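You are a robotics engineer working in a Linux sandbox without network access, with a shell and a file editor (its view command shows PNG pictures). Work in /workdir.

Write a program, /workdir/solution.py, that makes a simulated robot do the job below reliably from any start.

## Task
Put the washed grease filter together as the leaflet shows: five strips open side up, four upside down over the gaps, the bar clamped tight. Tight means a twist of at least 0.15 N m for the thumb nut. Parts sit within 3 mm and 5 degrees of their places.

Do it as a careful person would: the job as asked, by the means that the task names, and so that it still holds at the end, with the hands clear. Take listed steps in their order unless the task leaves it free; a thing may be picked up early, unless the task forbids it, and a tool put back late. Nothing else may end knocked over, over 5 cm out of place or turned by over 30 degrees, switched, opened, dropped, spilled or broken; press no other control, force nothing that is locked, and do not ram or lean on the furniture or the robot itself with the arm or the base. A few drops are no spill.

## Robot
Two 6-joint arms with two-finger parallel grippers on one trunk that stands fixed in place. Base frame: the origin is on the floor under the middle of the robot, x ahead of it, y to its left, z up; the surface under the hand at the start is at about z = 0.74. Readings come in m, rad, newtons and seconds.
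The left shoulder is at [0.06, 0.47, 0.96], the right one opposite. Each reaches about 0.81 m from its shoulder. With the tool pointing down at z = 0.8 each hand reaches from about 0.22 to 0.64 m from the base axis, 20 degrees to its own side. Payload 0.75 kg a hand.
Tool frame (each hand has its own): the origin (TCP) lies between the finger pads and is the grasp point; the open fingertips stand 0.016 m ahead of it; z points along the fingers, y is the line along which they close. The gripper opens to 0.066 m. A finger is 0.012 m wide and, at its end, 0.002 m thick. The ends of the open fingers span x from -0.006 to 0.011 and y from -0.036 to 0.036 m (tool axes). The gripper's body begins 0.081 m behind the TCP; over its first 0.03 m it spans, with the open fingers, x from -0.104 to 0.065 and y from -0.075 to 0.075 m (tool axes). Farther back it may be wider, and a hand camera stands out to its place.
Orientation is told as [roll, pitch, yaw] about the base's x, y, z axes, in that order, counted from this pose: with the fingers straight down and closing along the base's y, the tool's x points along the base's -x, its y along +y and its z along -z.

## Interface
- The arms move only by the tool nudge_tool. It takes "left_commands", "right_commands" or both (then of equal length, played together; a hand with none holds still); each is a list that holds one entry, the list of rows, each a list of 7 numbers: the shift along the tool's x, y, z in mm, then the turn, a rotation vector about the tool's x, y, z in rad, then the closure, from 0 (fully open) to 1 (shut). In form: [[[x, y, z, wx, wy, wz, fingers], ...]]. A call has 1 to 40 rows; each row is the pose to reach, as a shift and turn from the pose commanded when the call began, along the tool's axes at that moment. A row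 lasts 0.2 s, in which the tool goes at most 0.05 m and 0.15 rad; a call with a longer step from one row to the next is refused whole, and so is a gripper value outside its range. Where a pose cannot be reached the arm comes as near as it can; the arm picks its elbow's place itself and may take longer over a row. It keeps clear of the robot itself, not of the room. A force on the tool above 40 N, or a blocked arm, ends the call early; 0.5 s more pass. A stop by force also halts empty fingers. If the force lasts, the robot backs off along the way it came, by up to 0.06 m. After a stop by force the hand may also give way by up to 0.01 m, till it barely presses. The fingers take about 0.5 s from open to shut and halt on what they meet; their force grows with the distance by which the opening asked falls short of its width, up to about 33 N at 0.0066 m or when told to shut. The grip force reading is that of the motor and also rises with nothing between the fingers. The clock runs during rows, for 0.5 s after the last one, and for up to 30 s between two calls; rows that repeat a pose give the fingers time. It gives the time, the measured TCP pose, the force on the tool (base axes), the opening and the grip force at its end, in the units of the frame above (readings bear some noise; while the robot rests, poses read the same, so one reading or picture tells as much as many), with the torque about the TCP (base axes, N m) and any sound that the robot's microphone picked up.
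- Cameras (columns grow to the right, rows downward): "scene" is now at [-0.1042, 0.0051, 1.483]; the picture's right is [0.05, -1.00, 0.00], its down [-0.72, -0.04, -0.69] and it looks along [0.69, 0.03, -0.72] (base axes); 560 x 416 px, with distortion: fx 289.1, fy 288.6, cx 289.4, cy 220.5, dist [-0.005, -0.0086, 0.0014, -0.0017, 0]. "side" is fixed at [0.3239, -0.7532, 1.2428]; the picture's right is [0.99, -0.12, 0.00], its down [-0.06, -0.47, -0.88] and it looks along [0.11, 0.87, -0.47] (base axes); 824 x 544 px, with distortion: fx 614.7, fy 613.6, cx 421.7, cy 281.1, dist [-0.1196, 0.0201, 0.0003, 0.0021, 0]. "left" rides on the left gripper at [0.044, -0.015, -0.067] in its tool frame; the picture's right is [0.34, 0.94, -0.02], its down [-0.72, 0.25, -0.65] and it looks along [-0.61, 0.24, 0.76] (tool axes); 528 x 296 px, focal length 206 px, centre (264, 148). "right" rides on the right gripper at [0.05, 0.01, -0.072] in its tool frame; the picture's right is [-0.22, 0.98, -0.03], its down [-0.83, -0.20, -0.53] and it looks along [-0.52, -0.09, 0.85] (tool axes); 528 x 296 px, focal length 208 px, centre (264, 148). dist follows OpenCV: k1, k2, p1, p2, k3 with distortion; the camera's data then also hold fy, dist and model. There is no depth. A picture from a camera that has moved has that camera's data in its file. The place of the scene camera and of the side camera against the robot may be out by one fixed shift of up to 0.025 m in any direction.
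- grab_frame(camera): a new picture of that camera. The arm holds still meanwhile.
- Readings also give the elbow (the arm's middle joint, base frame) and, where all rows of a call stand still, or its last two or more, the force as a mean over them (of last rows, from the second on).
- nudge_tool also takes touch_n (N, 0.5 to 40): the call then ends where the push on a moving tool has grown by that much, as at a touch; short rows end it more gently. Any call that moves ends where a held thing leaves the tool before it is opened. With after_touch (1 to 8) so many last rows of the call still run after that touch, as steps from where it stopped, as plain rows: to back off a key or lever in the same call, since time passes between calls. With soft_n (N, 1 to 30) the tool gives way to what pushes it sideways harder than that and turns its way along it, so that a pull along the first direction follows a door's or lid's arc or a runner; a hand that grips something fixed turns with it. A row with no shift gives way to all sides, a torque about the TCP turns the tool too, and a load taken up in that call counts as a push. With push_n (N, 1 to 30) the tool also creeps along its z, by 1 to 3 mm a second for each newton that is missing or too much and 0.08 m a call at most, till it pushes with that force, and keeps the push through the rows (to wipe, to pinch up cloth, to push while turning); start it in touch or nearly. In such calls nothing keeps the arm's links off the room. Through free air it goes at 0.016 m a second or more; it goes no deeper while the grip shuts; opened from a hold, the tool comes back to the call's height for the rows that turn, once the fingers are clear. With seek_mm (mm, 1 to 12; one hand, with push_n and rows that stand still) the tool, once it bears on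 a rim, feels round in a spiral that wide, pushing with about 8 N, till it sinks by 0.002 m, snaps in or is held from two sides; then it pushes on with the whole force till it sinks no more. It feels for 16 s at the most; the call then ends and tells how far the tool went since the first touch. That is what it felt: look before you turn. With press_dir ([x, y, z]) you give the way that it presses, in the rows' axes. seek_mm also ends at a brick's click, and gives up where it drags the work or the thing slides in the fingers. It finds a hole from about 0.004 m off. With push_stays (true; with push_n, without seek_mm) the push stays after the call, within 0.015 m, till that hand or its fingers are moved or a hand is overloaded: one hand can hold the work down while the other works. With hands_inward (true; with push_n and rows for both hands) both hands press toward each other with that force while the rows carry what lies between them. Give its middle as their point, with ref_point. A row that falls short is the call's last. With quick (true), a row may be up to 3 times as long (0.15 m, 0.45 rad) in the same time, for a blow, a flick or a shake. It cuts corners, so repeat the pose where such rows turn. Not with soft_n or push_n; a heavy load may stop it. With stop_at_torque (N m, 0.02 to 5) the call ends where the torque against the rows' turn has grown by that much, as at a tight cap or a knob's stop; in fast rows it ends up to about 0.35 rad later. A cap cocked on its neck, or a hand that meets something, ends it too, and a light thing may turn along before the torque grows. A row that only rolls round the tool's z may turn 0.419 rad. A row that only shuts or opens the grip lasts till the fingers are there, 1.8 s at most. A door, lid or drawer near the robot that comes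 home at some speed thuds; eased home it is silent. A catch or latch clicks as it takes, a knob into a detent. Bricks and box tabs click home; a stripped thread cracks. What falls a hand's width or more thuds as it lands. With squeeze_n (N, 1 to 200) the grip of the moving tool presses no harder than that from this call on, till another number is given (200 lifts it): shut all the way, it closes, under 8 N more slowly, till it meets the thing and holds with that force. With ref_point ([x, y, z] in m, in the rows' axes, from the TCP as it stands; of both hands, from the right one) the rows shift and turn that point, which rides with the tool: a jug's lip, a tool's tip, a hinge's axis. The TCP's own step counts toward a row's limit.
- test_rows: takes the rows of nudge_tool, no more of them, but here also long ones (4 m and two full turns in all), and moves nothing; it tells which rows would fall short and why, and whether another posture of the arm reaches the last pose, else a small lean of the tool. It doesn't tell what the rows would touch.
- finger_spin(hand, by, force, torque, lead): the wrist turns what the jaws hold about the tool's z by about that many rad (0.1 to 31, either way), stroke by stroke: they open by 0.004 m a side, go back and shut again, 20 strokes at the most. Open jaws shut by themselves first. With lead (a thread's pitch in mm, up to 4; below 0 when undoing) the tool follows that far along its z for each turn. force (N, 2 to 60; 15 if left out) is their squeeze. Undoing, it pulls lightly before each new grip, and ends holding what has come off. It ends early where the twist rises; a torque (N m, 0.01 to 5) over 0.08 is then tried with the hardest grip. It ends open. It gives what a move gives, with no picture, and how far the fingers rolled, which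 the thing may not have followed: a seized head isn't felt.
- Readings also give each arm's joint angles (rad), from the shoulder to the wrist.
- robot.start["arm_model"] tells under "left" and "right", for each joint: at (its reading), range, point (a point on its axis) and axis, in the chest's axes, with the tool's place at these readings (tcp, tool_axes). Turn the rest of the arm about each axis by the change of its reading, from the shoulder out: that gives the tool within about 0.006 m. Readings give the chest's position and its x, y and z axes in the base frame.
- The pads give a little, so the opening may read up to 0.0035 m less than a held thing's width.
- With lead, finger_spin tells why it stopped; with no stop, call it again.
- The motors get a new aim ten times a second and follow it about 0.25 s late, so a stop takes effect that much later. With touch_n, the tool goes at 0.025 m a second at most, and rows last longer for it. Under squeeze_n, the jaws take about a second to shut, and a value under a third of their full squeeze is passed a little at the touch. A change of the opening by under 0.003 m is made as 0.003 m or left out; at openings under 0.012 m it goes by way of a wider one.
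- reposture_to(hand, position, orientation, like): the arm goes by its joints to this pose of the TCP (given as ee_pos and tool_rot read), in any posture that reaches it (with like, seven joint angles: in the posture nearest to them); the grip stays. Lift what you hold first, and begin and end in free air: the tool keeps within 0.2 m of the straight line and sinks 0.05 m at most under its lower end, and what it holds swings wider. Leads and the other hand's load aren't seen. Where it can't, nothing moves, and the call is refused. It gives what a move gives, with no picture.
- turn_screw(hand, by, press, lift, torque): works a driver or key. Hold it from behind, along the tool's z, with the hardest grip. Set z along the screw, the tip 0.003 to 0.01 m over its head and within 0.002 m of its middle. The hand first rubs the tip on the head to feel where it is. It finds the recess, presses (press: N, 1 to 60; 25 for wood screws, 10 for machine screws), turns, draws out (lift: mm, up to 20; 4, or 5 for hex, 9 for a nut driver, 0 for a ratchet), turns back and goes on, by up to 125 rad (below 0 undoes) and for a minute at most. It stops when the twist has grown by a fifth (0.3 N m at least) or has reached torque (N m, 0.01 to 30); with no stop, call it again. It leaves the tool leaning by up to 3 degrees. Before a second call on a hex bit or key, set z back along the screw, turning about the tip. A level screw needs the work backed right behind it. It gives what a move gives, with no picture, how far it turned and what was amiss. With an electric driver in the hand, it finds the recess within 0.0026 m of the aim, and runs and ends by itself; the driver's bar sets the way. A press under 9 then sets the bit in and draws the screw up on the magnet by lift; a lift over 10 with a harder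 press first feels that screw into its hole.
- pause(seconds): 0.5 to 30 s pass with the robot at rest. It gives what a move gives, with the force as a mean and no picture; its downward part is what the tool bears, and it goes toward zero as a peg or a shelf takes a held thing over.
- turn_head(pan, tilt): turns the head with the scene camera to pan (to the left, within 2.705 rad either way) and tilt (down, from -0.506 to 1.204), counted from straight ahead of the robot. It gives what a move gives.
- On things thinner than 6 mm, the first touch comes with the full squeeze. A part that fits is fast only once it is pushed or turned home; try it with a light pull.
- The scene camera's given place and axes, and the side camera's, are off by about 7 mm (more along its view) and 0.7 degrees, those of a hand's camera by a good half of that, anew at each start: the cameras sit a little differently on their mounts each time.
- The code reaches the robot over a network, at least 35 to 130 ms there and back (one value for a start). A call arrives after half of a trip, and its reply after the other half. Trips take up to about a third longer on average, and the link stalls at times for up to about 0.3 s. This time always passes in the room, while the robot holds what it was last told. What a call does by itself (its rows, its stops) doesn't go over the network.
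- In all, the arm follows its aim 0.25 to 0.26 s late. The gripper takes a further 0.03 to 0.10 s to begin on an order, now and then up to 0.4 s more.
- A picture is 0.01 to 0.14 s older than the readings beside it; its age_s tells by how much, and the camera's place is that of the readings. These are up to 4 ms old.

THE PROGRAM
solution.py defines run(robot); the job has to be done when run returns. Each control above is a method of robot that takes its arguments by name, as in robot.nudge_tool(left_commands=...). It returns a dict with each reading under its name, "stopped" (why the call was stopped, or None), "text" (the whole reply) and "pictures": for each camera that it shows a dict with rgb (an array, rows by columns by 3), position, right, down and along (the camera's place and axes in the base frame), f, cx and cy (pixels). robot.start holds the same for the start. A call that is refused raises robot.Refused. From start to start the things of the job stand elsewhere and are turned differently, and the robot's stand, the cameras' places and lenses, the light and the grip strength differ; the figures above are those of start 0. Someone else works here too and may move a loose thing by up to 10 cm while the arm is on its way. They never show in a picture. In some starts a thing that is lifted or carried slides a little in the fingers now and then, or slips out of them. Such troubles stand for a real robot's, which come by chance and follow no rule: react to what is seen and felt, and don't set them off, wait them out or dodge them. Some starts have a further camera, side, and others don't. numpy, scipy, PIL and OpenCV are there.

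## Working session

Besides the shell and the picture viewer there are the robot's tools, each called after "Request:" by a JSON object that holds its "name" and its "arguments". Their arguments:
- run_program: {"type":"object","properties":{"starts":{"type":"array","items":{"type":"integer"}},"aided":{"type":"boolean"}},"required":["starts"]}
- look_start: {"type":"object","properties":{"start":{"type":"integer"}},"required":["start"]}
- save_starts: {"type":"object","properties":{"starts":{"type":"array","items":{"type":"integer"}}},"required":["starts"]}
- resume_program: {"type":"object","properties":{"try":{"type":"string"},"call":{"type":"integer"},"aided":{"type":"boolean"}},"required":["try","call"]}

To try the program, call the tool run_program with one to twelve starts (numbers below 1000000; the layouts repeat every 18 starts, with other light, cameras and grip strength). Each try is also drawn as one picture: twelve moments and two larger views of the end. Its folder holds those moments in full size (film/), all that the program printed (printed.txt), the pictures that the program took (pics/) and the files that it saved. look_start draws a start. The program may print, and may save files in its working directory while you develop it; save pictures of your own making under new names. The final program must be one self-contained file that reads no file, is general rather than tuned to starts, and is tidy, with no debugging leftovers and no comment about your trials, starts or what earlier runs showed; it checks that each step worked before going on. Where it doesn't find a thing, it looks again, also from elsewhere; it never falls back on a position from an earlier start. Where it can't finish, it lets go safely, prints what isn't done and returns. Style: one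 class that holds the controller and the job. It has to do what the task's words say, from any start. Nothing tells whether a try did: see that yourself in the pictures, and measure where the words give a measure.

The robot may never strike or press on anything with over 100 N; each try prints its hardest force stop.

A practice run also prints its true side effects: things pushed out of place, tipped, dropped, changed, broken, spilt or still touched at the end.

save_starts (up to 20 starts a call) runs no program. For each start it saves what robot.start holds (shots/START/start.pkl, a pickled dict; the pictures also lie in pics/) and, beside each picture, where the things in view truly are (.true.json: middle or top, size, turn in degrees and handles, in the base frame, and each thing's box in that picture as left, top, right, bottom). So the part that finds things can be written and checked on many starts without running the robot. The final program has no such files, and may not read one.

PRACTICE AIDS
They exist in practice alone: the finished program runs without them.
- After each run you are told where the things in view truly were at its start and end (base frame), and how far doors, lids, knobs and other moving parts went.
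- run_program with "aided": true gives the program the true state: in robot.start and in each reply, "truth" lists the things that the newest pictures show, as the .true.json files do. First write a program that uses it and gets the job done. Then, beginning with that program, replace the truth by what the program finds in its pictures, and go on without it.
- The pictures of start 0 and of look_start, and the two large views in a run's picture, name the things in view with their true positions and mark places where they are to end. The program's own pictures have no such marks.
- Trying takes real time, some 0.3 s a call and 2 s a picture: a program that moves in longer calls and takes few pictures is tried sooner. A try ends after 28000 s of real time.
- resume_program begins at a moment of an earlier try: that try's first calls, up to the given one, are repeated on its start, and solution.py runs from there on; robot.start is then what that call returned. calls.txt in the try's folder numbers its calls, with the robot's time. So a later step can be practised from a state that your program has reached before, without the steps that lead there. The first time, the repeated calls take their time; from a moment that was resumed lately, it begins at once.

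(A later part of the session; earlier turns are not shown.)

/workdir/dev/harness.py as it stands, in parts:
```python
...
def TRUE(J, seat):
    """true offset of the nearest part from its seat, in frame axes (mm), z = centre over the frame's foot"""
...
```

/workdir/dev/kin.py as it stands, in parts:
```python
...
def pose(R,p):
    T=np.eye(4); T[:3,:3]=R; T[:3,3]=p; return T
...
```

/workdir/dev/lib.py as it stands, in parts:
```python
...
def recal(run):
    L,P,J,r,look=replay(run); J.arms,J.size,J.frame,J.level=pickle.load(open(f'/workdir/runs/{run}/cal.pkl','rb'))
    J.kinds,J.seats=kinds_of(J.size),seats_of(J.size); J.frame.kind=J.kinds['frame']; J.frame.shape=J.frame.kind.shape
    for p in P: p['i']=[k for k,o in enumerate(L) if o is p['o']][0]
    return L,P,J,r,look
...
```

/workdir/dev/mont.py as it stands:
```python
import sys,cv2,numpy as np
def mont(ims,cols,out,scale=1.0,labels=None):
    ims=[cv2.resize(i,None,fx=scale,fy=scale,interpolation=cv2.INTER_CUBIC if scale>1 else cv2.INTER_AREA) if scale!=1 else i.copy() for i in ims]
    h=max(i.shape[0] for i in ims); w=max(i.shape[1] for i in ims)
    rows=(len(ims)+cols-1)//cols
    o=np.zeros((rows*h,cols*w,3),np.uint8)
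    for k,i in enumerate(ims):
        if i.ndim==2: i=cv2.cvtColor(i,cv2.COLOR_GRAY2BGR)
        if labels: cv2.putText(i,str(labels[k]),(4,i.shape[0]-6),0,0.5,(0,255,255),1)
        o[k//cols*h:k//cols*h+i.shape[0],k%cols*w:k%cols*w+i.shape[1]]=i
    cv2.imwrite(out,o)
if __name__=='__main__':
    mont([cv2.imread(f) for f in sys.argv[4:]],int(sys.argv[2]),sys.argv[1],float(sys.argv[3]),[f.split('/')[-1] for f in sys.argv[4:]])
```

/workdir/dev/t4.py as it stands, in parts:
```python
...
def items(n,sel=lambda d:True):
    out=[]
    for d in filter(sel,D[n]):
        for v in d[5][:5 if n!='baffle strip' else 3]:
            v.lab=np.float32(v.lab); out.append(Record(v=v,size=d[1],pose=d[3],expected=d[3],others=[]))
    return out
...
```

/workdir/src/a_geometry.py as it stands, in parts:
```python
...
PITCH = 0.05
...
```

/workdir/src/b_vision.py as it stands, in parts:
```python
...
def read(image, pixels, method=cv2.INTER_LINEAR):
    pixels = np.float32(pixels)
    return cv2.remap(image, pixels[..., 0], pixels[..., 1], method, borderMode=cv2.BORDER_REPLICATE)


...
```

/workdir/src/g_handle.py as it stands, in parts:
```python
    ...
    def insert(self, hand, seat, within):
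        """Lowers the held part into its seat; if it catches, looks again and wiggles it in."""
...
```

Request:
{"name": "run_program", "arguments": {"starts": [112,113,114,115,116,117,118,119,120,121,122,123]}}

```text
start 112: the program ran to its end; ended at 2472 s after 1567 calls; force stops 0; side effects: none; picture: runs/039_start112/film.png
truly, at the start (base frame, m): filter frame middle [0.451, 0.121, 0.781], turned -85.0 degrees; baffle strip middle [0.42, 0.296, 0.766], turned 99.0 degrees; baffle strip middle [0.398, 0.371, 0.766], turned 102.0 degrees; baffle strip middle [0.385, 0.425, 0.766], turned 93.0 degrees; baffle strip middle [0.232, 0.486, 0.766], turned -169.0 degrees; baffle strip middle [0.366, 0.501, 0.766], turned 106.0 degrees; baffle strip middle [0.472, -0.056, 0.766], turned 97.0 degrees; baffle strip middle [0.461, -0.123, 0.766], turned 95.0 degrees; baffle strip middle [0.481, -0.172, 0.766], turned 98.0 degrees; baffle strip middle [0.495, -0.241, 0.766], turned 109.0 degrees; clamp bar middle [0.313, 0.126, 0.771], turned 88.0 degrees; thumb nut middle [0.422, 0.56, 0.754], turned 107.0 degrees; thumb nut middle [0.307, -0.176, 0.766], turned -25.0 degrees; filter parts board middle [0.408, 0.122, 0.752], turned -82.0 degrees; leaflet middle [0.73, 0.097, 0.879], turned -87.0 degrees
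truly, at the end (base frame, m): filter frame middle [0.456, 0.016, 0.781], turned -88.0 degrees; baffle strip middle [0.454, 0.064, 0.769], turned 93.0 degrees; baffle strip middle [0.456, 0.016, 0.769], turned 93.0 degrees; baffle strip middle [0.459, -0.032, 0.769], turned 93.0 degrees; baffle strip middle [0.461, -0.08, 0.769], turned -88.0 degrees; baffle strip middle [0.452, 0.112, 0.769], turned 92.0 degrees; baffle strip middle [0.46, -0.056, 0.777], turned 92.0 degrees; baffle strip middle [0.453, 0.087, 0.777], turned 93.0 degrees; baffle strip middle [0.456, -0.008, 0.777], turned 92.0 degrees; baffle strip middle [0.454, 0.041, 0.777], turned 93.0 degrees; clamp bar middle [0.456, 0.015, 0.799], turned 92.0 degrees; thumb nut middle [0.45, 0.143, 0.799], turned -97.0 degrees; thumb nut middle [0.461, -0.111, 0.799], turned 160.0 degrees
Setback: the lower strip isn't where it was
Setback: the lower strip isn't where it was
Setback: the left hand's fingers didn't get down round the part
Setback: the left hand's fingers didn't get down round the part
Setback: the left hand's fingers didn't get down round the part
The filter is put together and both nuts are tight.

start 113: the program ran to its end; ended at 1831 s after 1188 calls; force stops 0; side effects: none; picture: runs/039_start113/film.png
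truly, at the start (base frame, m): filter frame middle [0.498, -0.045, 0.764], turned -95.0 degrees; baffle strip middle [0.505, 0.133, 0.75], turned 87.0 degrees; baffle strip middle [0.52, 0.185, 0.75], turned 82.0 degrees; baffle strip middle [0.525, 0.237, 0.75], turned 81.0 degrees; baffle strip middle [0.501, 0.304, 0.75], turned -91.0 degrees; baffle strip middle [0.493, 0.357, 0.75], turned -87.0 degrees; baffle strip middle [0.468, -0.206, 0.75], turned -101.0 degrees; baffle strip middle [0.501, -0.283, 0.75], turned -94.0 degrees; baffle strip middle [0.494, -0.346, 0.75], turned -102.0 degrees; baffle strip middle [0.458, -0.396, 0.75], turned -110.0 degrees; clamp bar middle [0.352, -0.033, 0.755], turned 100.0 degrees; thumb nut middle [0.391, 0.304, 0.75], turned 60.0 degrees; thumb nut middle [0.326, -0.395, 0.75], turned 109.0 degrees; filter parts board middle [0.466, -0.044, 0.736], turned -93.0 degrees
truly, at the end (base frame, m): filter frame middle [0.415, -0.061, 0.764], turned -99.0 degrees; baffle strip middle [0.423, -0.015, 0.753], turned 81.0 degrees; baffle strip middle [0.43, 0.03, 0.753], turned 81.0 degrees; baffle strip middle [0.416, -0.061, 0.753], turned 81.0 degrees; baffle strip middle [0.409, -0.106, 0.753], turned -99.0 degrees; baffle strip middle [0.402, -0.152, 0.753], turned 81.0 degrees; baffle strip middle [0.405, -0.13, 0.761], turned -99.0 degrees; baffle strip middle [0.412, -0.083, 0.761], turned -99.0 degrees; baffle strip middle [0.419, -0.037, 0.761], turned -99.0 degrees; baffle strip middle [0.426, 0.006, 0.761], turned -99.0 degrees; clamp bar middle [0.416, -0.061, 0.782], turned -99.0 degrees; thumb nut middle [0.434, 0.059, 0.782], turned -170.0 degrees; thumb nut middle [0.397, -0.181, 0.782], turned -45.0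 degrees
The filter is put together and both nuts are tight.

start 114: the program ran to its end; ended at 2066 s after 1385 calls; force stops 0; side effects: none; picture: runs/039_start114/film.png
truly, at the start (base frame, m): filter frame middle [0.517, 0.057, 0.764], turned -100.0 degrees; baffle strip middle [0.533, 0.243, 0.75], turned 79.0 degrees; baffle strip middle [0.407, 0.41, 0.75], turned -25.0 degrees; baffle strip middle [0.531, 0.337, 0.75], turned 84.0 degrees; baffle strip middle [0.538, 0.385, 0.75], turned 82.0 degrees; baffle strip middle [0.638, 0.489, 0.746], turned -20.0 degrees; baffle strip middle [0.466, -0.124, 0.75], turned -96.0 degrees; baffle strip middle [0.436, -0.171, 0.75], turned -94.0 degrees; baffle strip middle [0.447, -0.236, 0.75], turned -104.0 degrees; baffle strip middle [0.407, -0.281, 0.75], turned -103.0 degrees; clamp bar middle [0.335, 0.066, 0.755], turned -96.0 degrees; thumb nut middle [0.57, 0.29, 0.75], turned -103.0 degrees; thumb nut middle [0.281, -0.24, 0.75], turned 40.0 degrees; filter parts board middle [0.462, 0.066, 0.736], turned -101.0 degrees
truly, at the end (base frame, m): filter frame middle [0.417, -0.039, 0.764], turned -97.0 degrees; baffle strip middle [0.423, 0.007, 0.753], turned 83.0 degrees; baffle strip middle [0.428, 0.053, 0.753], turned -97.0 degrees; baffle strip middle [0.417, -0.039, 0.753], turned 83.0 degrees; baffle strip middle [0.412, -0.085, 0.753], turned 83.0 degrees; baffle strip middle [0.407, -0.13, 0.753], turned -97.0 degrees; baffle strip middle [0.415, -0.061, 0.761], turned -97.0 degrees; baffle strip middle [0.41, -0.108, 0.761], turned -97.0 degrees; baffle strip middle [0.426, 0.031, 0.761], turned -96.0 degrees; baffle strip middle [0.421, -0.016, 0.761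], turned -97.0 degrees; clamp bar middle [0.417, -0.039, 0.782], turned -96.0 degrees; thumb nut middle [0.431, 0.082, 0.782], turned -111.0 degrees; thumb nut middle [0.403, -0.16, 0.782], turned 43.0 degrees
Setback: the lower strip isn't where it was
The filter is put together and both nuts are tight.

start 115: the program ran to its end; ended at 1727 s after 1192 calls; force stops 0; side effects: none; picture: runs/039_start115/film.png
truly, at the start (base frame, m): filter frame middle [0.443, 0.138, 0.776], turned -79.0 degrees; baffle strip middle [0.39, 0.294, 0.762], turned -78.0 degrees; baffle strip middle [0.389, 0.357, 0.762], turned 109.0 degrees; baffle strip middle [0.401, 0.408, 0.762], turned 107.0 degrees; baffle strip middle [0.283, 0.528, 0.75], turned -80.0 degrees; baffle strip middle [0.341, 0.486, 0.762], turned 114.0 degrees; baffle strip middle [0.442, -0.054, 0.762], turned -86.0 degrees; baffle strip middle [0.454, -0.1, 0.762], turned 95.0 degrees; baffle strip middle [0.457, -0.157, 0.762], turned 97.0 degrees; baffle strip middle [0.486, -0.211, 0.762], turned -79.0 degrees; clamp bar middle [0.299, 0.099, 0.767], turned 93.0 degrees; thumb nut middle [0.26, 0.279, 0.762], turned -124.0 degrees; thumb nut middle [0.306, -0.117, 0.762], turned -113.0 degrees; filter parts board middle [0.391, 0.118, 0.748], turned -80.0 degrees; leaflet middle [0.693, 0.264, 0.875], turned -70.0 degrees
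truly, at the end (base frame, m): filter frame middle [0.455, -0.005, 0.776], turned -78.0 degrees; baffle strip middle [0.465, -0.05, 0.765], turned -78.0 degrees; baffle strip middle [0.446, 0.04, 0.765], turned 102.0 degrees; baffle strip middle [0.456, -0.004, 0.765], turned 102.0 degrees; baffle strip middle [0.475, -0.095, 0.765], turned -78.0 degrees; baffle strip middle [0.437, 0.086, 0.765], turned 102.0 degrees; baffle strip middle [0.451, 0.019, 0.773], turned -78.0 degrees; baffle strip middle [0.441, 0.064, 0.773], turned -78.0 degrees; baffle strip middle [0.47, -0.072, 0.773], turned 102.0 degrees; baffle strip middle [0.461, -0.027, 0.773], turned -78.0 degrees; clamp bar middle [0.456, -0.005, 0.794], turned 102.0 degrees; thumb nut middle [0.43, 0.114, 0.794], turned 157.0 degrees; thumb nut middle [0.48, -0.124, 0.794], turned 164.0 degrees
The filter is put together and both nuts are tight.

start 116: the program ran to its end; ended at 1950 s after 1302 calls; force stops 0; side effects: none; picture: runs/039_start116/film.png
truly, at the start (base frame, m): filter frame middle [0.463, 0.013, 0.778], turned -84.0 degrees; baffle strip middle [0.444, 0.187, 0.764], turned 89.0 degrees; baffle strip middle [0.445, 0.241, 0.764], turned 96.0 degrees; baffle strip middle [0.446, 0.298, 0.764], turned 105.0 degrees; baffle strip middle [0.415, 0.355, 0.764], turned 96.0 degrees; baffle strip middle [0.392, 0.449, 0.76], turned 58.0 degrees; baffle strip middle [0.481, -0.16, 0.764], turned 101.0 degrees; baffle strip middle [0.48, -0.212, 0.764], turned 101.0 degrees; baffle strip middle [0.518, -0.257, 0.764], turned 94.0 degrees; baffle strip middle [0.518, -0.316, 0.764], turned 97.0 degrees; clamp bar middle [0.319, -0.009, 0.769], turned -86.0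 degrees; thumb nut middle [0.282, 0.27, 0.764], turned -48.0 degrees; thumb nut middle [0.49, -0.409, 0.753], turned -174.0 degrees; filter parts board middle [0.442, 0.016, 0.751], turned -84.0 degrees; leaflet middle [0.757, -0.018, 0.878], turned -88.0 degrees
truly, at the end (base frame, m): filter frame middle [0.45, -0.082, 0.778], turned -84.0 degrees; baffle strip middle [0.446, -0.039, 0.767], turned 96.0 degrees; baffle strip middle [0.451, -0.082, 0.767], turned 96.0 degrees; baffle strip middle [0.441, 0.006, 0.767], turned 96.0 degrees; baffle strip middle [0.455, -0.126, 0.767], turned 96.0 degrees; baffle strip middle [0.459, -0.17, 0.767], turned -84.0 degrees; baffle strip middle [0.457, -0.149, 0.775], turned 96.0 degrees; baffle strip middle [0.453, -0.106, 0.775], turned 95.0 degrees; baffle strip middle [0.449, -0.062, 0.775], turned 95.0 degrees; baffle strip middle [0.444, -0.019, 0.775], turned -84.0 degrees; clamp bar middle [0.451, -0.083, 0.795], turned -84.0 degrees; thumb nut middle [0.439, 0.034, 0.795], turned 121.0 degrees; thumb nut middle [0.462, -0.198, 0.795], turned 37.0 degrees
Setback: the right arm stopped short: stopped in row 10 (right hand): the held thing left the tool; the commanded pose is now the measured one
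The filter is put together and both nuts are tight.

start 117: the program ran to its end; ended at 1691 s after 1143 calls; force stops 0; side effects: none; picture: runs/039_start117/film.png
truly, at the start (base frame, m): filter frame middle [0.498, 0.064, 0.78], turned -112.0 degrees; baffle strip middle [0.515, 0.239, 0.765], turned 79.0 degrees; baffle strip middle [0.543, 0.285, 0.765], turned 76.0 degrees; baffle strip middle [0.555, 0.334, 0.765], turned 80.0 degrees; baffle strip middle [0.572, 0.379, 0.765], turned 78.0 degrees; baffle strip middle [0.539, 0.439, 0.765], turned -107.0 degrees; baffle strip middle [0.424, -0.095, 0.765], turned -105.0 degrees; baffle strip middle [0.425, -0.152, 0.765], turned -112.0 degrees; baffle strip middle [0.423, -0.22, 0.765], turned -103.0 degrees; baffle strip middle [0.418, -0.276, 0.765], turned -102.0 degrees; clamp bar middle [0.363, 0.112, 0.77], turned 71.0 degrees; thumb nut middle [0.454, 0.383, 0.765], turned -177.0 degrees; thumb nut middle [0.305, -0.095, 0.765], turned -100.0 degrees; filter parts board middle [0.464, 0.077, 0.752], turned -104.0 degrees; leaflet middle [0.769, -0.012, 0.878], turned -103.0 degrees
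truly, at the end (base frame, m): filter frame middle [0.456, 0.0, 0.78], turned -115.0 degrees; baffle strip middle [0.477, 0.041, 0.768], turned 64.0 degrees; baffle strip middle [0.457, 0.0, 0.768], turned 65.0 degrees; baffle strip middle [0.437, -0.041, 0.768], turned 65.0 degrees; baffle strip middle [0.496, 0.082, 0.768], turned 64.0 degrees; baffle strip middle [0.418, -0.082, 0.768], turned -115.0 degrees; baffle strip middle [0.467, 0.021, 0.776], turned -115.0 degrees; baffle strip middle [0.486, 0.062, 0.776], turned -115.0 degrees; baffle strip middle [0.427, -0.061, 0.776], turned -114.0 degrees; baffle strip middle [0.446, -0.021, 0.776], turned -116.0 degrees; clamp bar middle [0.457, 0.0, 0.797], turned 65.0 degrees; thumb nut middle [0.508, 0.109, 0.797], turned -173.0 degrees; thumb nut middle [0.405, -0.109, 0.797], turned -72.0 degrees
The filter is put together and both nuts are tight.

start 118: the program ran to its end; ended at 1880 s after 1191 calls; force stops 0; side effects: none; picture: runs/039_start118/film.png
truly, at the start (base frame, m): filter frame middle [0.429, 0.203, 0.785], turned -80.0 degrees; baffle strip middle [0.376, 0.368, 0.77], turned 100.0 degrees; baffle strip middle [0.377, 0.418, 0.77], turned 100.0 degrees; baffle strip middle [0.374, 0.473, 0.77], turned 104.0 degrees; baffle strip middle [0.456, 0.566, 0.77], turned -69.0 degrees; baffle strip middle [0.266, 0.59, 0.767], turned 123.0 degrees; baffle strip middle [0.456, 0.034, 0.77], turned -87.0 degrees; baffle strip middle [0.46, -0.034, 0.77], turned -81.0 degrees; baffle strip middle [0.478, -0.082, 0.77], turned -83.0 degrees; baffle strip middle [0.475, -0.149, 0.77], turned -70.0 degrees; clamp bar middle [0.304, 0.152, 0.775], turned 100.0 degrees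; thumb nut middle [0.225, 0.427, 0.77], turned 44.0 degrees; thumb nut middle [0.517, -0.199, 0.758], turned -3.0 degrees; filter parts board middle [0.388, 0.196, 0.755], turned -80.0 degrees; leaflet middle [0.705, 0.185, 0.882], turned -78.0 degrees
truly, at the end (base frame, m): filter frame middle [0.432, 0.062, 0.785], turned -79.0 degrees; baffle strip middle [0.442, 0.014, 0.773], turned 101.0 degrees; baffle strip middle [0.424, 0.11, 0.773], turned 101.0 degrees; baffle strip middle [0.432, 0.062, 0.773], turned 101.0 degrees; baffle strip middle [0.414, 0.158, 0.773], turned -79.0 degrees; baffle strip middle [0.451, -0.034, 0.773], turned 101.0 degrees; baffle strip middle [0.436, 0.039, 0.781], turned -79.0 degrees; baffle strip middle [0.446, -0.011, 0.781], turned -79.0 degrees; baffle strip middle [0.428, 0.085, 0.781], turned -80.0 degrees; baffle strip middle [0.419, 0.133, 0.781], turned -79.0 degrees; clamp bar middle [0.433, 0.061, 0.803], turned 101.0 degrees; thumb nut middle [0.408, 0.188, 0.803], turned 7.0 degrees; thumb nut middle [0.456, -0.065, 0.803], turned 9.0 degrees
Setback: the left arm stopped short: stopped in row 7 (left hand): the held thing left the tool; the commanded pose is now the measured one
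The filter is put together and both nuts are tight.

start 119: the program ran to its end; ended at 1956 s after 1294 calls; force stops 0; side effects: none; picture: runs/039_start119/film.png
truly, at the start (base frame, m): filter frame middle [0.475, 0.074, 0.769], turned -98.0 degrees; baffle strip middle [0.508, 0.254, 0.754], turned 85.0 degrees; baffle strip middle [0.494, 0.322, 0.754], turned 82.0 degrees; baffle strip middle [0.524, 0.384, 0.754], turned 86.0 degrees; baffle strip middle [0.51, 0.436, 0.754], turned 84.0 degrees; baffle strip middle [0.571, 0.486, 0.754], turned -100.0 degrees; baffle strip middle [0.426, -0.089, 0.754], turned -105.0 degrees; baffle strip middle [0.427, -0.15, 0.754], turned -99.0 degrees; baffle strip middle [0.433, -0.203, 0.754], turned -99.0 degrees; baffle strip middle [0.405, -0.288, 0.754], turned -109.0 degrees; clamp bar middle [0.351, 0.106, 0.759], turned 78.0 degrees; thumb nut middle [0.39, 0.439, 0.754], turned -92.0 degrees; thumb nut middle [0.303, 0.166, 0.754], turned -15.0 degrees; filter parts board middle [0.439, 0.096, 0.739], turned -99.0 degrees; leaflet middle [0.762, 0.137, 0.866], turned -109.0 degrees
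truly, at the end (base frame, m): filter frame middle [0.488, 0.182, 0.769], turned -100.0 degrees; baffle strip middle [0.497, 0.231, 0.757], turned 80.0 degrees; baffle strip middle [0.489, 0.182, 0.757], turned 80.0 degrees; baffle strip middle [0.48, 0.133, 0.757], turned 80.0 degrees; baffle strip middle [0.505, 0.28, 0.757], turned 80.0 degrees; baffle strip middle [0.471, 0.085, 0.757], turned -100.0 degrees; baffle strip middle [0.485, 0.157, 0.765], turned -100.0 degrees; baffle strip middle [0.476, 0.11, 0.765], turned -99.0 degrees; baffle strip middle [0.501, 0.256, 0.765], turned 80.0 degrees; baffle strip middle [0.493, 0.208, 0.765], turned -100.0 degrees; clamp bar middle [0.488, 0.182, 0.788], turned 80.0 degrees; thumb nut middle [0.466, 0.054, 0.788], turned -137.0 degrees; thumb nut middle [0.51, 0.311, 0.788], turned -10.0 degrees
Setback: the lower strip isn't where it was
The filter is put together and both nuts are tight.

start 120: the program ran to its end; ended at 1731 s after 1179 calls; force stops 0; side effects: none; picture: runs/039_start120/film.png
truly, at the start (base frame, m): filter frame middle [0.477, 0.007, 0.777], turned -92.0 degrees; baffle strip middle [0.449, 0.187, 0.762], turned 93.0 degrees; baffle strip middle [0.447, 0.239, 0.762], turned -86.0 degrees; baffle strip middle [0.444, 0.291, 0.762], turned 93.0 degrees; baffle strip middle [0.432, 0.347, 0.762], turned 88.0 degrees; baffle strip middle [0.379, 0.41, 0.762], turned 99.0 degrees; baffle strip middle [0.475, -0.173, 0.762], turned -86.0 degrees; baffle strip middle [0.469, -0.222, 0.762], turned -87.0 degrees; baffle strip middle [0.448, -0.276, 0.762], turned -92.0 degrees; baffle strip middle [0.458, -0.324, 0.762], turned -92.0 degrees; clamp bar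 middle [0.331, 0.008, 0.767], turned 93.0 degrees; thumb nut middle [0.284, 0.237, 0.762], turned -58.0 degrees; thumb nut middle [0.34, -0.274, 0.762], turned 147.0 degrees; filter parts board middle [0.429, 0.013, 0.748], turned -87.0 degrees; leaflet middle [0.716, 0.192, 0.874], turned -92.0 degrees
truly, at the end (base frame, m): filter frame middle [0.375, -0.064, 0.777], turned -92.0 degrees; baffle strip middle [0.377, -0.015, 0.765], turned 88.0 degrees; baffle strip middle [0.375, -0.065, 0.765], turned -92.0 degrees; baffle strip middle [0.379, 0.034, 0.765], turned 88.0 degrees; baffle strip middle [0.374, -0.114, 0.765], turned 88.0 degrees; baffle strip middle [0.372, -0.163, 0.765], turned 88.0 degrees; baffle strip middle [0.373, -0.139, 0.774], turned -92.0 degrees; baffle strip middle [0.373, -0.088, 0.774], turned -92.0 degrees; baffle strip middle [0.375, -0.038, 0.774], turned -92.0 degrees; baffle strip middle [0.378, 0.01, 0.774], turned -92.0 degrees; clamp bar middle [0.374, -0.064, 0.796], turned -92.0 degrees; thumb nut middle [0.379, 0.066, 0.796], turned 119.0 degrees; thumb nut middle [0.37, -0.195, 0.796], turned -33.0 degrees
The filter is put together and both nuts are tight.

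start 121: the program ran to its end; ended at 1726 s after 1176 calls; force stops 0; side effects: none; picture: runs/039_start121/film.png
truly, at the start (base frame, m): filter frame middle [0.515, -0.015, 0.78], turned -103.0 degrees; baffle strip middle [0.541, 0.157, 0.765], turned 77.0 degrees; baffle strip middle [0.547, 0.221, 0.765], turned 88.0 degrees; baffle strip middle [0.661, 0.269, 0.765], turned -123.0 degrees; baffle strip middle [0.449, 0.33, 0.765], turned 163.0 degrees; baffle strip middle [0.515, 0.352, 0.765], turned 156.0 degrees; baffle strip middle [0.459, -0.185, 0.765], turned 77.0 degrees; baffle strip middle [0.437, -0.245, 0.765], turned -97.0 degrees; baffle strip middle [0.438, -0.304, 0.765], turned 76.0 degrees; baffle strip middle [0.43, -0.362, 0.765], turned 79.0 degrees; clamp bar middle [0.384, 0.002, 0.77], turned 84.0 degrees; thumb nut middle [0.434, 0.198, 0.765], turned -178.0 degrees; thumb nut middle [0.34, -0.172, 0.765], turned -76.0 degrees; filter parts board middle [0.472, -0.005, 0.751], turned -103.0 degrees
truly, at the end (base frame, m): filter frame middle [0.524, 0.036, 0.78], turned -110.0 degrees; baffle strip middle [0.541, 0.081, 0.768], turned 71.0 degrees; baffle strip middle [0.557, 0.126, 0.768], turned 70.0 degrees; baffle strip middle [0.524, 0.036, 0.768], turned -110.0 degrees; baffle strip middle [0.509, -0.009, 0.768], turned 70.0 degrees; baffle strip middle [0.493, -0.055, 0.768], turned 70.0 degrees; baffle strip middle [0.55, 0.105, 0.776], turned -109.0 degrees; baffle strip middle [0.534, 0.06, 0.776], turned -110.0 degrees; baffle strip middle [0.501, -0.033, 0.776], turned 70.0 degrees; baffle strip middle [0.517, 0.014, 0.776], turned 71.0 degrees; clamp bar middle [0.526, 0.036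, 0.798], turned 70.0 degrees; thumb nut middle [0.567, 0.155, 0.798], turned 103.0 degrees; thumb nut middle [0.482, -0.083, 0.798], turned -179.0 degrees
The filter is put together and both nuts are tight.

start 122: the program ran to its end; ended at 1469 s after 980 calls; force stops 0; side effects: none; picture: runs/039_start122/film.png
truly, at the start (base frame, m): filter frame middle [0.453, 0.068, 0.77], turned -91.0 degrees; baffle strip middle [0.44, 0.241, 0.754], turned 89.0 degrees; baffle strip middle [0.44, 0.293, 0.754], turned 89.0 degrees; baffle strip middle [0.441, 0.344, 0.754], turned 89.0 degrees; baffle strip middle [0.441, 0.401, 0.754], turned 98.0 degrees; baffle strip middle [0.475, 0.458, 0.754], turned -104.0 degrees; baffle strip middle [0.444, -0.105, 0.754], turned -97.0 degrees; baffle strip middle [0.43, -0.171, 0.754], turned -94.0 degrees; baffle strip middle [0.441, -0.228, 0.754], turned -88.0 degrees; baffle strip middle [0.429, -0.288, 0.754], turned -90.0 degrees; clamp bar middle [0.283, 0.11, 0.76], turned 86.0 degrees; thumb nut middle [0.293, 0.317, 0.754], turned 3.0 degrees; thumb nut middle [0.422, -0.357, 0.743], turned 46.0 degrees; filter parts board middle [0.408, 0.069, 0.74], turned -91.0 degrees; leaflet middle [0.71, 0.093, 0.867], turned -90.0 degrees
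truly, at the end (base frame, m): filter frame middle [0.417, -0.053, 0.77], turned -93.0 degrees; baffle strip middle [0.422, 0.046, 0.758], turned -93.0 degrees; baffle strip middle [0.42, -0.004, 0.758], turned 87.0 degrees; baffle strip middle [0.418, -0.053, 0.758], turned 87.0 degrees; baffle strip middle [0.414, -0.103, 0.758], turned 87.0 degrees; baffle strip middle [0.413, -0.152, 0.758], turned 87.0 degrees; baffle strip middle [0.417, -0.079, 0.766], turned 87.0 degrees; baffle strip middle [0.414, -0.126, 0.766], turned -92.0 degrees; baffle strip middle [0.418, -0.028, 0.766], turned -93.0 degrees; baffle strip middle [0.421, 0.022, 0.766], turned -92.0 degrees; clamp bar middle [0.417, -0.053, 0.788], turned 87.0 degrees; thumb nut middle [0.423, 0.077, 0.788], turned -113.0 degrees; thumb nut middle [0.411, -0.183, 0.788], turned -25.0 degrees
The filter is put together and both nuts are tight.

start 123: the program ran to its end; ended at 1758 s after 1159 calls; force stops 0; side effects: none; picture: runs/039_start123/film.png
truly, at the start (base frame, m): filter frame middle [0.462, 0.101, 0.785], turned -92.0 degrees; baffle strip middle [0.467, 0.277, 0.769], turned 88.0 degrees; baffle strip middle [0.453, 0.329, 0.769], turned 88.0 degrees; baffle strip middle [0.454, 0.399, 0.769], turned 100.0 degrees; baffle strip middle [0.303, 0.428, 0.769], turned 8.0 degrees; baffle strip middle [0.522, 0.55, 0.765], turned -163.0 degrees; baffle strip middle [0.442, -0.078, 0.769], turned 88.0 degrees; baffle strip middle [0.454, -0.137, 0.769], turned 87.0 degrees; baffle strip middle [0.447, -0.186, 0.769], turned 84.0 degrees; baffle strip middle [0.434, -0.274, 0.769], turned 91.0 degrees; clamp bar middle [0.289, 0.032, 0.774], turned 86.0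 degrees; thumb nut middle [0.451, 0.459, 0.769], turned -142.0 degrees; thumb nut middle [0.303, -0.197, 0.769], turned -51.0 degrees; filter parts board middle [0.417, 0.103, 0.754], turned -92.0 degrees
truly, at the end (base frame, m): filter frame middle [0.454, -0.027, 0.785], turned -92.0 degrees; baffle strip middle [0.453, -0.077, 0.772], turned 88.0 degrees; baffle strip middle [0.455, 0.023, 0.772], turned 88.0 degrees; baffle strip middle [0.454, -0.027, 0.772], turned 88.0 degrees; baffle strip middle [0.457, 0.074, 0.772], turned -92.0 degrees; baffle strip middle [0.452, -0.128, 0.772], turned 88.0 degrees; baffle strip middle [0.457, 0.047, 0.781], turned -92.0 degrees; baffle strip middle [0.452, -0.102, 0.781], turned 88.0 degrees; baffle strip middle [0.453, -0.051, 0.781], turned 89.0 degrees; baffle strip middle [0.455, -0.001, 0.781], turned 89.0 degrees; clamp bar middle [0.454, -0.026, 0.804], turned 89.0 degrees; thumb nut middle [0.458, 0.107, 0.804], turned 74.0 degrees; thumb nut middle [0.45, -0.161, 0.804], turned -145.0 degrees
Setback: the left hand's fingers didn't get down round the part
The filter is put together and both nuts are tight.
```

```bash
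cd /workdir && cat > /tmp/chk.py <<'E'
import numpy as np
D={112:"456 16 781 -88;454 64 769 93;456 16 769 93;459 -32 769 93;461 -80 769 -88;452 112 769 92;460 -56 777 92;453 87 777 93;456 -8 777 92;454 41 777 93;456 15 799 92;450 143 799 0;461 -111 799 0",
113:"415 -61 764 -99;423 -15 753 81;430 30 753 81;416 -61 753 81;409 -106 753 -99;402 -152 753 81;405 -130 761 -99;412 -83 761 -99;419 -37 761 -99;426 6 761 -99;416 -61 782 -99;434 59 782 0;397 -181 782 0",
114:"417 -39 764 -97;423 7 753 83;428 53 753 -97;417 -39 753 83;412 -85 753 83;407 -130 753 -97;415 -61 761 -97;410 -108 761 -97;426 31 761 -96;421 -16 761 -97;417 -39 782 -96;431 82 782 0;403 -160 782 0",
115:"455 -5 776 -78;465 -50 765 -78;446 40 765 102;456 -4 765 102;475 -95 765 -78;437 86 765 102;451 19 773 -78;441 64 773 -78;470 -72 773 102;461 -27 773 -78;456 -5 794 102;430 114 794 0;480 -124 794 0",
116:"450 -82 778 -84;446 -39 767 96;451 -82 767 96;441 6 767 96;455 -126 767 96;459 -170 767 -84;457 -149 775 96;453 -106 775 95;449 -62 775 95;444 -19 775 -84;451 -83 795 -84;439 34 795 0;462 -198 795 0",
117:"456 0 780 -115;477 41 768 64;457 0 768 65;437 -41 768 65;496 82 768 64;418 -82 768 -115;467 21 776 -115;486 62 776 -115;427 -61 776 -114;446 -21 776 -116;457 0 797 65;508 109 797 0;405 -109 797 0",
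118:"432 62 785 -79;442 14 773 101;424 110 773 101;432 62 773 101;414 158 773 -79;451 -34 773 101;436 39 781 -79;446 -11 781 -79;428 85 781 -80;419 133 781 -79;433 61 803 101;408 188 803 0;456 -65 803 0",
119:"488 182 769 -100;497 231 757 80;489 182 757 80;480 133 757 80;505 280 757 80;471 85 757 -100;485 157 765 -100;476 110 765 -99;501 256 765 80;493 208 765 -100;488 182 788 80;466 54 788 0;510 311 788 0",
120:"375 -64 777 -92;377 -15 765 88;375 -65 765 -92;379 34 765 88;374 -114 765 88;372 -163 765 88;373 -139 774 -92;373 -88 774 -92;375 -38 774 -92;378 10 774 -92;374 -64 796 -92;379 66 796 0;370 -195 796 0",
121:"524 36 780 -110;541 81 768 71;557 126 768 70;524 36 768 -110;509 -9 768 70;493 -55 768 70;550 105 776 -109;534 60 776 -110;501 -33 776 70;517 14 776 71;526 36 798 70;567 155 798 0;482 -83 798 0",
122:"417 -53 770 -93;422 46 758 -93;420 -4 758 87;418 -53 758 87;414 -103 758 87;413 -152 758 87;417 -79 766 87;414 -126 766 -92;418 -28 766 -93;421 22 766 -92;417 -53 788 87;423 77 788 0;411 -183 788 0",
123:"454 -27 785 -92;453 -77 772 88;455 23 772 88;454 -27 772 88;457 74 772 -92;452 -128 772 88;457 47 781 -92;452 -102 781 88;453 -51 781 89;455 -1 781 89;454 -26 804 89;458 107 804 0;450 -161 804 0"}
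for k,s in D.items():
    A=np.array([r.split() for r in s.split(';')],float); F=A[0]; d=A[11,:2]-A[12,:2]; size=np.hypot(*d)/263; u=d/np.hypot(*d); R=np.array([u,[-u[1],u[0]]])
    P=(A[1:11,:2]-F[:2])@R.T; p=50*size
    e=P.copy(); e[:5,0]-=np.rint(P[:5,0]/p)*p; e[5:9,0]-=(np.rint(P[5:9,0]/p-.5)+.5)*p
    n=np.hypot(*e.T); ang=np.abs((A[1:11,3]-F[3]+90)%180-90)
    print(k,'slots',sorted(np.rint(2*P[:9,0]/p).astype(int).tolist())==list(range(-4,5)),'worst mm: lower %.1f upper %.1f bar %.1f'%(n[:5].max(),n[5:9].max(),n[9]),'deg',ang.max(),'z/size',((A[[1,6,10,11,12],2]-F[2])/size).round())
E
python3 /tmp/chk.py; ls runs/039_start112/film | tail -4; grep -il "force" runs/039_*/printed.txt; python3 - <<'E'
import cv2,glob,sys
sys.path.insert(0,'/workdir/dev')
from mont import mont
fs=[sorted(glob.glob(d+'/film/*.png'))[-1] for d in sorted(glob.glob('/workdir/runs/039_*'))]
print(fs[0],cv2.imread(fs[0]).shape)
mont([cv2.resize(cv2.imread(f),(480,340),interpolation=cv2.INTER_AREA) for f in fs],4,'/workdir/v/end.png',1.0,[f.split('/')[3] for f in fs])
E
```

```text
112 slots True worst mm: lower 1.0 upper 1.4 bar 1.0 deg 1.0 z/size [-12.  -4.  19.  19.  19.]
113 slots True worst mm: lower 1.2 upper 1.5 bar 1.0 deg 0.0 z/size [-12.  -3.  19.  19.  19.]
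114 slots True worst mm: lower 1.2 upper 1.4 bar 0.0 deg 1.0 z/size [-12.  -3.  19.  19.  19.]
115 slots True worst mm: lower 1.4 upper 1.6 bar 1.0 deg 0.0 z/size [-12.  -3.  19.  19.  19.]
116 slots True worst mm: lower 1.2 upper 3.2 bar 1.4 deg 1.0 z/size [-12.  -3.  19.  19.  19.]
117 slots True worst mm: lower 1.5 upper 1.2 bar 1.0 deg 1.0 z/size [-13.  -4.  19.  19.  19.]
118 slots True worst mm: lower 1.1 upper 1.3 bar 1.4 deg 1.0 z/size [-12.  -4.  18.  18.  18.]
119 slots True worst mm: lower 1.0 upper 1.8 bar 0.0 deg 1.0 z/size [-12.  -4.  19.  19.  19.]
120 slots True worst mm: lower 1.4 upper 1.5 bar 1.0 deg 0.0 z/size [-12.  -3.  19.  19.  19.]
121 slots True worst mm: lower 1.4 upper 2.4 bar 2.0 deg 1.0 z/size [-12.  -4.  19.  19.  19.]
122 slots True worst mm: lower 1.0 upper 1.7 bar 0.0 deg 1.0 z/size [-12.  -4.  18.  18.  18.]
123 slots True worst mm: lower 1.4 upper 2.5 bar 1.0 deg 1.0 z/size [-13.  -4.  19.  19.  19.]
08_1380s.png
09_1700s.png
10_2092s.png
11_2472s.png
/workdir/runs/039_start112/film/11_2472s.png (400, 640, 3)
```

View /workdir/runs/039_start112/film.png

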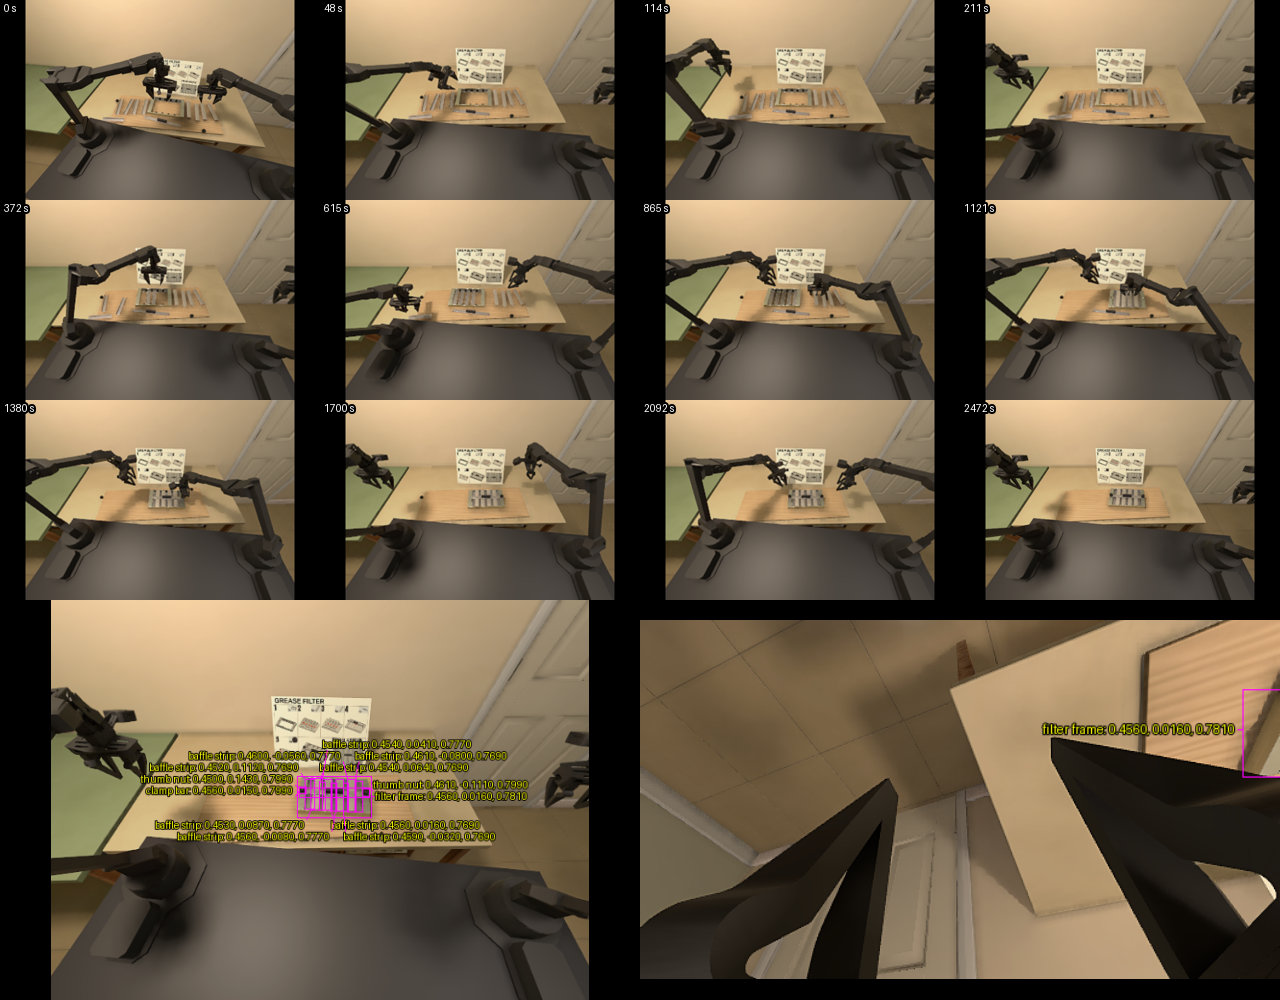

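```bash
cd /workdir && python3 - <<'E'
import re,glob,numpy as np
np.set_printoptions(precision=1,suppress=True,linewidth=200)
for f in sorted(glob.glob('runs/038_*/printed.txt')):
    t=open(f).read(); blocks=re.split(r'^(?=MOVE|SCREW)',t,flags=re.M)
    rows=[]
    for b in blocks:
        m=re.findall(r'(?:seated|UNSEATED) [\d.]+ \[(.*?)\] TRUE \[(.*?)\]',b)
        m=[(np.array(a.split(),float),np.array(c.split(),float)) for a,c in m]
        u=[(-a[1],c[0]) for a,c in m if 17<=c[2]<=22]
        if len(u)>=4: rows.append((b.split()[1],np.array(u[-4:])))
    fin=np.array([x.split() for x in re.findall(r'\[(.*?)\]',t[t.index('FINAL'):])[:4]],float)[:,0]
    pre=[r for r in rows if r[0]=='upper'][-1][1]; post=[r for r in rows if r[0]=='bar'][-1][1]
    print(f.split('/')[1][-2:],'meas pre',pre[:,0],'post',post[:,0],'| true pre',pre[:,1],'post',post[:,1],'final',fin)
E
grep -c . runs/039_start116/calls.txt; ls runs/039_start116/pics | tail -150 | grep png | tr '\n' ' ' | cut -c1-600; ls runs/039_start116/film
```

```text
48 meas pre [ 0.1 -0.5  1.7  1.3] post [0.6 0.  2.2 1.5] | true pre [ 0.5 -0.1  2.2  1.5] post [ 0.5 -0.1  2.2  1.5] final [ 0.4 -0.2  0.2  0.5]
49 meas pre [-0.5  0.8 -0.1  0.1] post [-0.8  0.5 -0.1 -0.1] | true pre [-0.9  0.2 -0.4  0.1] post [-0.9  1.1 -0.4  0.1] final [-2.1 -0.1 -0.8 -0.8]
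50 meas pre [-0.1  0.8  0.7  0.2] post [-0.7  0.7  0.6 -0. ] | true pre [-1.2  0.6  0.4  0.2] post [-1.2  0.6  0.4  0.2] final [-1.2 -1.4  0.4  0.2]
51 meas pre [0.  0.2 0.2 0.9] post [-0.2  0.1  0.3  1.1] | true pre [0.2 0.4 0.5 0.8] post [0.2 0.4 0.5 0.8] final [0.1 0.4 0.6 0.9]
52 meas pre [0.7 0.3 0.8 0.9] post [-0.   0.1  0.4  0.6] | true pre [0.3 0.8 1.1 1.5] post [1.3 0.6 1.9 1.5] final [ 0.3  0.8  0.1 -0.5]
53 meas pre [ 1.4 -0.1  1.5  0.4] post [ 1.3 -0.1  1.5  0.3] | true pre [ 1.2 -0.4  1.1  1. ] post [ 1.5 -0.2  1.4  1.2] final [ 1.  -0.1  1.6  0.5]
54 meas pre [ 0.5 -0.1  1.2  1.2] post [1.  0.7 1.9 2. ] | true pre [0.5 0.1 0.9 1.3] post [-0.5  0.1  0.9  1.3] final [-0.9 -0.7  0.7  0.1]
55 meas pre [ 0.4  0.7  1.2 -1.1] post [-0.3  0.3  1.1 -1.3] | true pre [ 0.6  0.6  1.8 -0.4] post [ 0.6  0.6  1.8 -0.4] final [-0.8  0.2  0.1 -1.2]
56 meas pre [ 1.6  1.3  0.8 -0. ] post [ 1.2  0.9  1.1 -0.1] | true pre [0.8 0.7 1.4 0. ] post [0.8 0.7 1.4 0. ] final [1.5 0.6 1.5 0.4]
57 meas pre [-0.4  1.9  0.4 -0. ] post [-0.3  2.1  0.6  0.2] | true pre [-1.4  1.9  0.1  0.1] post [-0.3  2.8  1.2  1.2] final [0.6 1.9 1.3 1.4]
58 meas pre [-0.7  0.5  0.8 -0.2] post [0.1 0.7 0.6 0.1] | true pre [-1.2 -0.1  0.   0.1] post [-1.2 -0.1  0.   0.1] final [-1.  0.  0.  0.]
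59 meas pre [1.1 1.6 0.9 1. ] post [1.6 2.1 1.7 1.4] | true pre [0.9 1.9 1.  1.1] post [0.9 1.9 1.  0.1] final [0.6 1.9 0.2 0.4]
1302
541_left.png 543_left.png 545_left.png 547_left.png 549_left.png 551_left.png 553_left.png 555_left.png 557_left.png 559_left.png 562_right.png 564_right.png 567_right.png 569_right.png 571_right.png 573_right.png 575_right.png 577_right.png 579_right.png 581_right.png 583_right.png 585_right.png 587_right.png 590_right.png 592_right.png 595_right.png 597_right.png 608_right.png 609_left.png 611_right.png 623_right.png 625_right.png 626_left.png 628_right.png 630_right.png 631_right.png 641_right.png 643_right.png 644_left.png 646_right.png 648_right.png 657_right.png 658_left.png 660_right.pn
00_0s.png
01_52s.png
02_92s.png
03_165s.png
04_322s.png
05_446s.png
06_689s.png
07_910s.png
08_1121s.png
09_1380s.png
10_1611s.png
11_1950s.png
```

```bash
cd /workdir/dev && export OMP_NUM_THREADS=1; cat > t36.py <<'E'
from lib import *
import re
for run in sys.argv[1:]:
    L,P,J,r,look=recal(run); t=open(f'/workdir/runs/{run}/printed.txt').read()
    marks={int(m[2]):m[1][:22] for m in re.finditer(r'^((?:MOVE|SCREW).*) call (\d+)',t,re.M)}
    first=max([k for k,v in marks.items() if 'bar' in v]+[0]); print('==',run); last=None; label=''
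    for k,o in enumerate(L):
        if k in marks: label=marks[k]
        if k<first or o.get('call')!='grab_frame' or not o.get('truth'): continue
        T=o['truth']; f=[q for q in T if q['name']=='filter frame']
        up=[q for q in T if q['name']=='baffle strip' and q['tilt']>90]; lo=[q for q in T if q['name']=='baffle strip' and q['tilt']<90]; bar=[q for q in T if q['name']=='clamp bar']
        if not f or len(up)<4 or not bar: continue
        c=np.array(f[0]['centre']); u=J.frame.pose[:3,0]
        x=np.sort([(q['centre']-c)@u for q in up])-(np.arange(4)-1.5)*PITCH*J.size
        xl=np.array([(q['centre']-c)@u for q in lo]); xl=xl-np.rint(xl/PITCH/J.size)*PITCH*J.size; ref=np.mean(np.r_[xl,0])
        row=(np.r_[x,(bar[0]['centre']-c)@u]-ref)*1000
        if last is None or label or np.abs(row-last).max()>1.05: print(k,row.round(1),'frame',c[:2]*1000,f[0]['yaw'],label); last=row; label=''
E
python3 t36.py 038_start48 038_start50 038_start52 038_start55 038_start49 038_start54
```

```text
== 038_start48
582 [  0.2  -0.4   1.8   1.2 371.5] frame [378. -65.] -91.0 MOVE bar left cost 0.8
594 [ 0.2 -0.4  1.8  1.2 -1.4] frame [378. -65.] -91.0 
612 [ 0.2 -0.4  1.8  1.2 -0.3] frame [378. -65.] -91.0 
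618 [ 0.2 -0.4  1.8  1.2 -0.3] frame [378. -65.] -91.0 MOVE nut right cost 0.
663 [ 0.6 -0.1  1.2  0.5 -0. ] frame [378. -63.] -91.0 SCREW right
1005 [ 0.1 -0.5  0.9  0.2 -0.4] frame [378. -53.] -92.0 MOVE nut left cost 0.0
1050 [ 0.1 -0.5  0.9  0.2 -0.4] frame [378. -53.] -92.0 SCREW left
== 038_start50
611 [ -1.4   0.4   0.2   0.  151.7] frame [411. -44.] -90.0 MOVE bar right cost 0.
620 [-1.4  0.4  0.2  0.  -2.2] frame [411. -44.] -90.0 
644 [-1.4  0.4  0.2  0.  -1.2] frame [411. -44.] -90.0 MOVE nut right cost 0.
687 [-0.9  0.9  0.7  0.6 -0.7] frame [411. -43.] -90.0 SCREW right
781 [-1.4 -0.6  1.2  0.  -0.2] frame [412. -40.] -90.0 
815 [-0.2 -0.4  0.4  0.2 -0. ] frame [413. -39.] -90.0 
846 [-1.4 -0.6  1.2  0.  -0.2] frame [413. -38.] -90.0 
912 [-1.1 -1.2  0.6 -0.6 -0.9] frame [414. -35.] -90.0 MOVE nut left cost 0.0
956 [-1.1 -1.2  0.5 -0.6 -0.9] frame [413. -35.] -89.0 SCREW left
== 038_start52
517 [-0.1  0.4  0.7  1.1 91.3] frame [465. -51.] -81.0 MOVE bar right cost 1.
526 [-0.1  0.4  0.7  1.1 -0.7] frame [465. -51.] -81.0 
529 [-0.1  0.4  0.7  1.1 -2.5] frame [465. -51.] -81.0 
543 [ 0.4 -0.3  1.   0.6  0.9] frame [465. -50.] -81.0 
551 [ 0.4 -0.3  1.   0.6  0.9] frame [465. -50.] -81.0 MOVE nut right cost 0.
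595 [0.3 0.6 1.  0.6 0.9] frame [466. -50.] -81.0 SCREW right
795 [ 0.1 -0.2  0.4 -0.6  0.2] frame [472. -40.] -78.0 
855 [ 0.4  0.1  0.8 -0.2  0.4] frame [473. -38.] -78.0 MOVE nut left cost 0.0
900 [ 0.4  0.2  0.8 -0.3  0.6] frame [473. -38.] -78.0 SCREW left
== 038_start55
613 [  0.5   0.3   1.4  -0.9 103.1] frame [ 458. -111.] -101.0 MOVE bar right cost 0.
622 [ 0.5  0.3  1.4 -0.9 -0.5] frame [ 458. -111.] -101.0 
639 [ 0.5  0.3  1.4 -0.9  0.6] frame [ 458. -111.] -101.0 
646 [ 0.5  0.3  1.4 -0.9  0.6] frame [ 458. -111.] -101.0 MOVE nut right cost 0.
687 [ 0.5  0.3  1.4 -0.9  0.6] frame [ 458. -111.] -101.0 SCREW right
917 [ 0.5 -0.2  0.6 -2.   0.1] frame [ 463. -106.] -100.0 
923 [ 0.5 -0.2  0.6 -2.   0.1] frame [ 463. -106.] -100.0 MOVE frame right cost 
933 [ 0.8  0.6  1.7 -1.6  0.9] frame [460. -52.] -101.0 
939 [ 0.8  0.6  1.7 -1.6  0.9] frame [460. -52.] -101.0 MOVE frame left cost 0
959 [-0.3 -0.2  1.2 -0.9  1.3] frame [458. -21.] -102.0 MOVE nut left cost 0.0
1001 [-0.2 -0.4  0.9 -1.1  1.4] frame [458. -21.] -102.0 SCREW left
== 038_start49
558 [ -1.   -0.2  -0.8  -0.4 185.5] frame [ 453. -202.] -102.0 MOVE bar right cost 0.
569 [-1.  -0.2 -0.8 -0.4 -0.6] frame [ 453. -202.] -102.0 
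605 [-1.2  0.6 -0.9 -0.5  0.2] frame [ 453. -202.] -102.0 MOVE nut right cost 0.
646 [-1.2  0.6  0.1 -0.5  0.2] frame [ 453. -202.] -102.0 SCREW right
905 [-1.4  0.4 -1.2 -0.7  0.2] frame [ 456. -195.] -102.0 
911 [-1.4  0.4 -1.2 -0.7  0.2] frame [ 456. -195.] -102.0 MOVE frame right cost 
928 [-1.   0.  -0.5  0.2  0.9] frame [478. -47.] -103.0 MOVE frame left cost 0
947 [-1.9  0.4 -0.5 -0.8  0.3] frame [478. -16.] -105.0 MOVE nut left cost 0.1
991 [-1.8  0.5 -0.8  0.2  0.3] frame [478. -16.] -105.0 SCREW left
== 038_start54
462 [  0.7   0.3   0.9   1.4 281.1] frame [450. -72.] -81.0 MOVE bar left cost 1.8
471 [ 0.7  0.3  0.9  1.4 -0.9] frame [450. -72.] -81.0 
474 [0.7 0.3 0.9 1.4 0.2] frame [450. -72.] -81.0 
489 [-0.3  0.3  0.9  1.4 -0.9] frame [450. -72.] -81.0 
495 [-0.3  0.3  0.9  1.4 -0.9] frame [450. -72.] -81.0 MOVE nut right cost 0.
537 [ 0.7  0.2  0.9  1.4 -0.9] frame [450. -72.] -81.0 SCREW right
755 [ 0.1 -0.2  0.7  0.3 -0.3] frame [454. -65.] -79.0 
785 [ 0.4  0.1  0.9  0.6 -0.9] frame [454. -64.] -79.0 MOVE nut left cost 0.0
832 [-0.4 -0.7  0.1  0.8 -0.7] frame [454. -64.] -79.0 SCREW left
863 [-0.3 -0.8  1.1  0.8 -0.7] frame [455. -65.] -79.0 
926 [-0.3  0.3  1.1  0.7 -0.7] frame [457. -68.] -80.0 
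```

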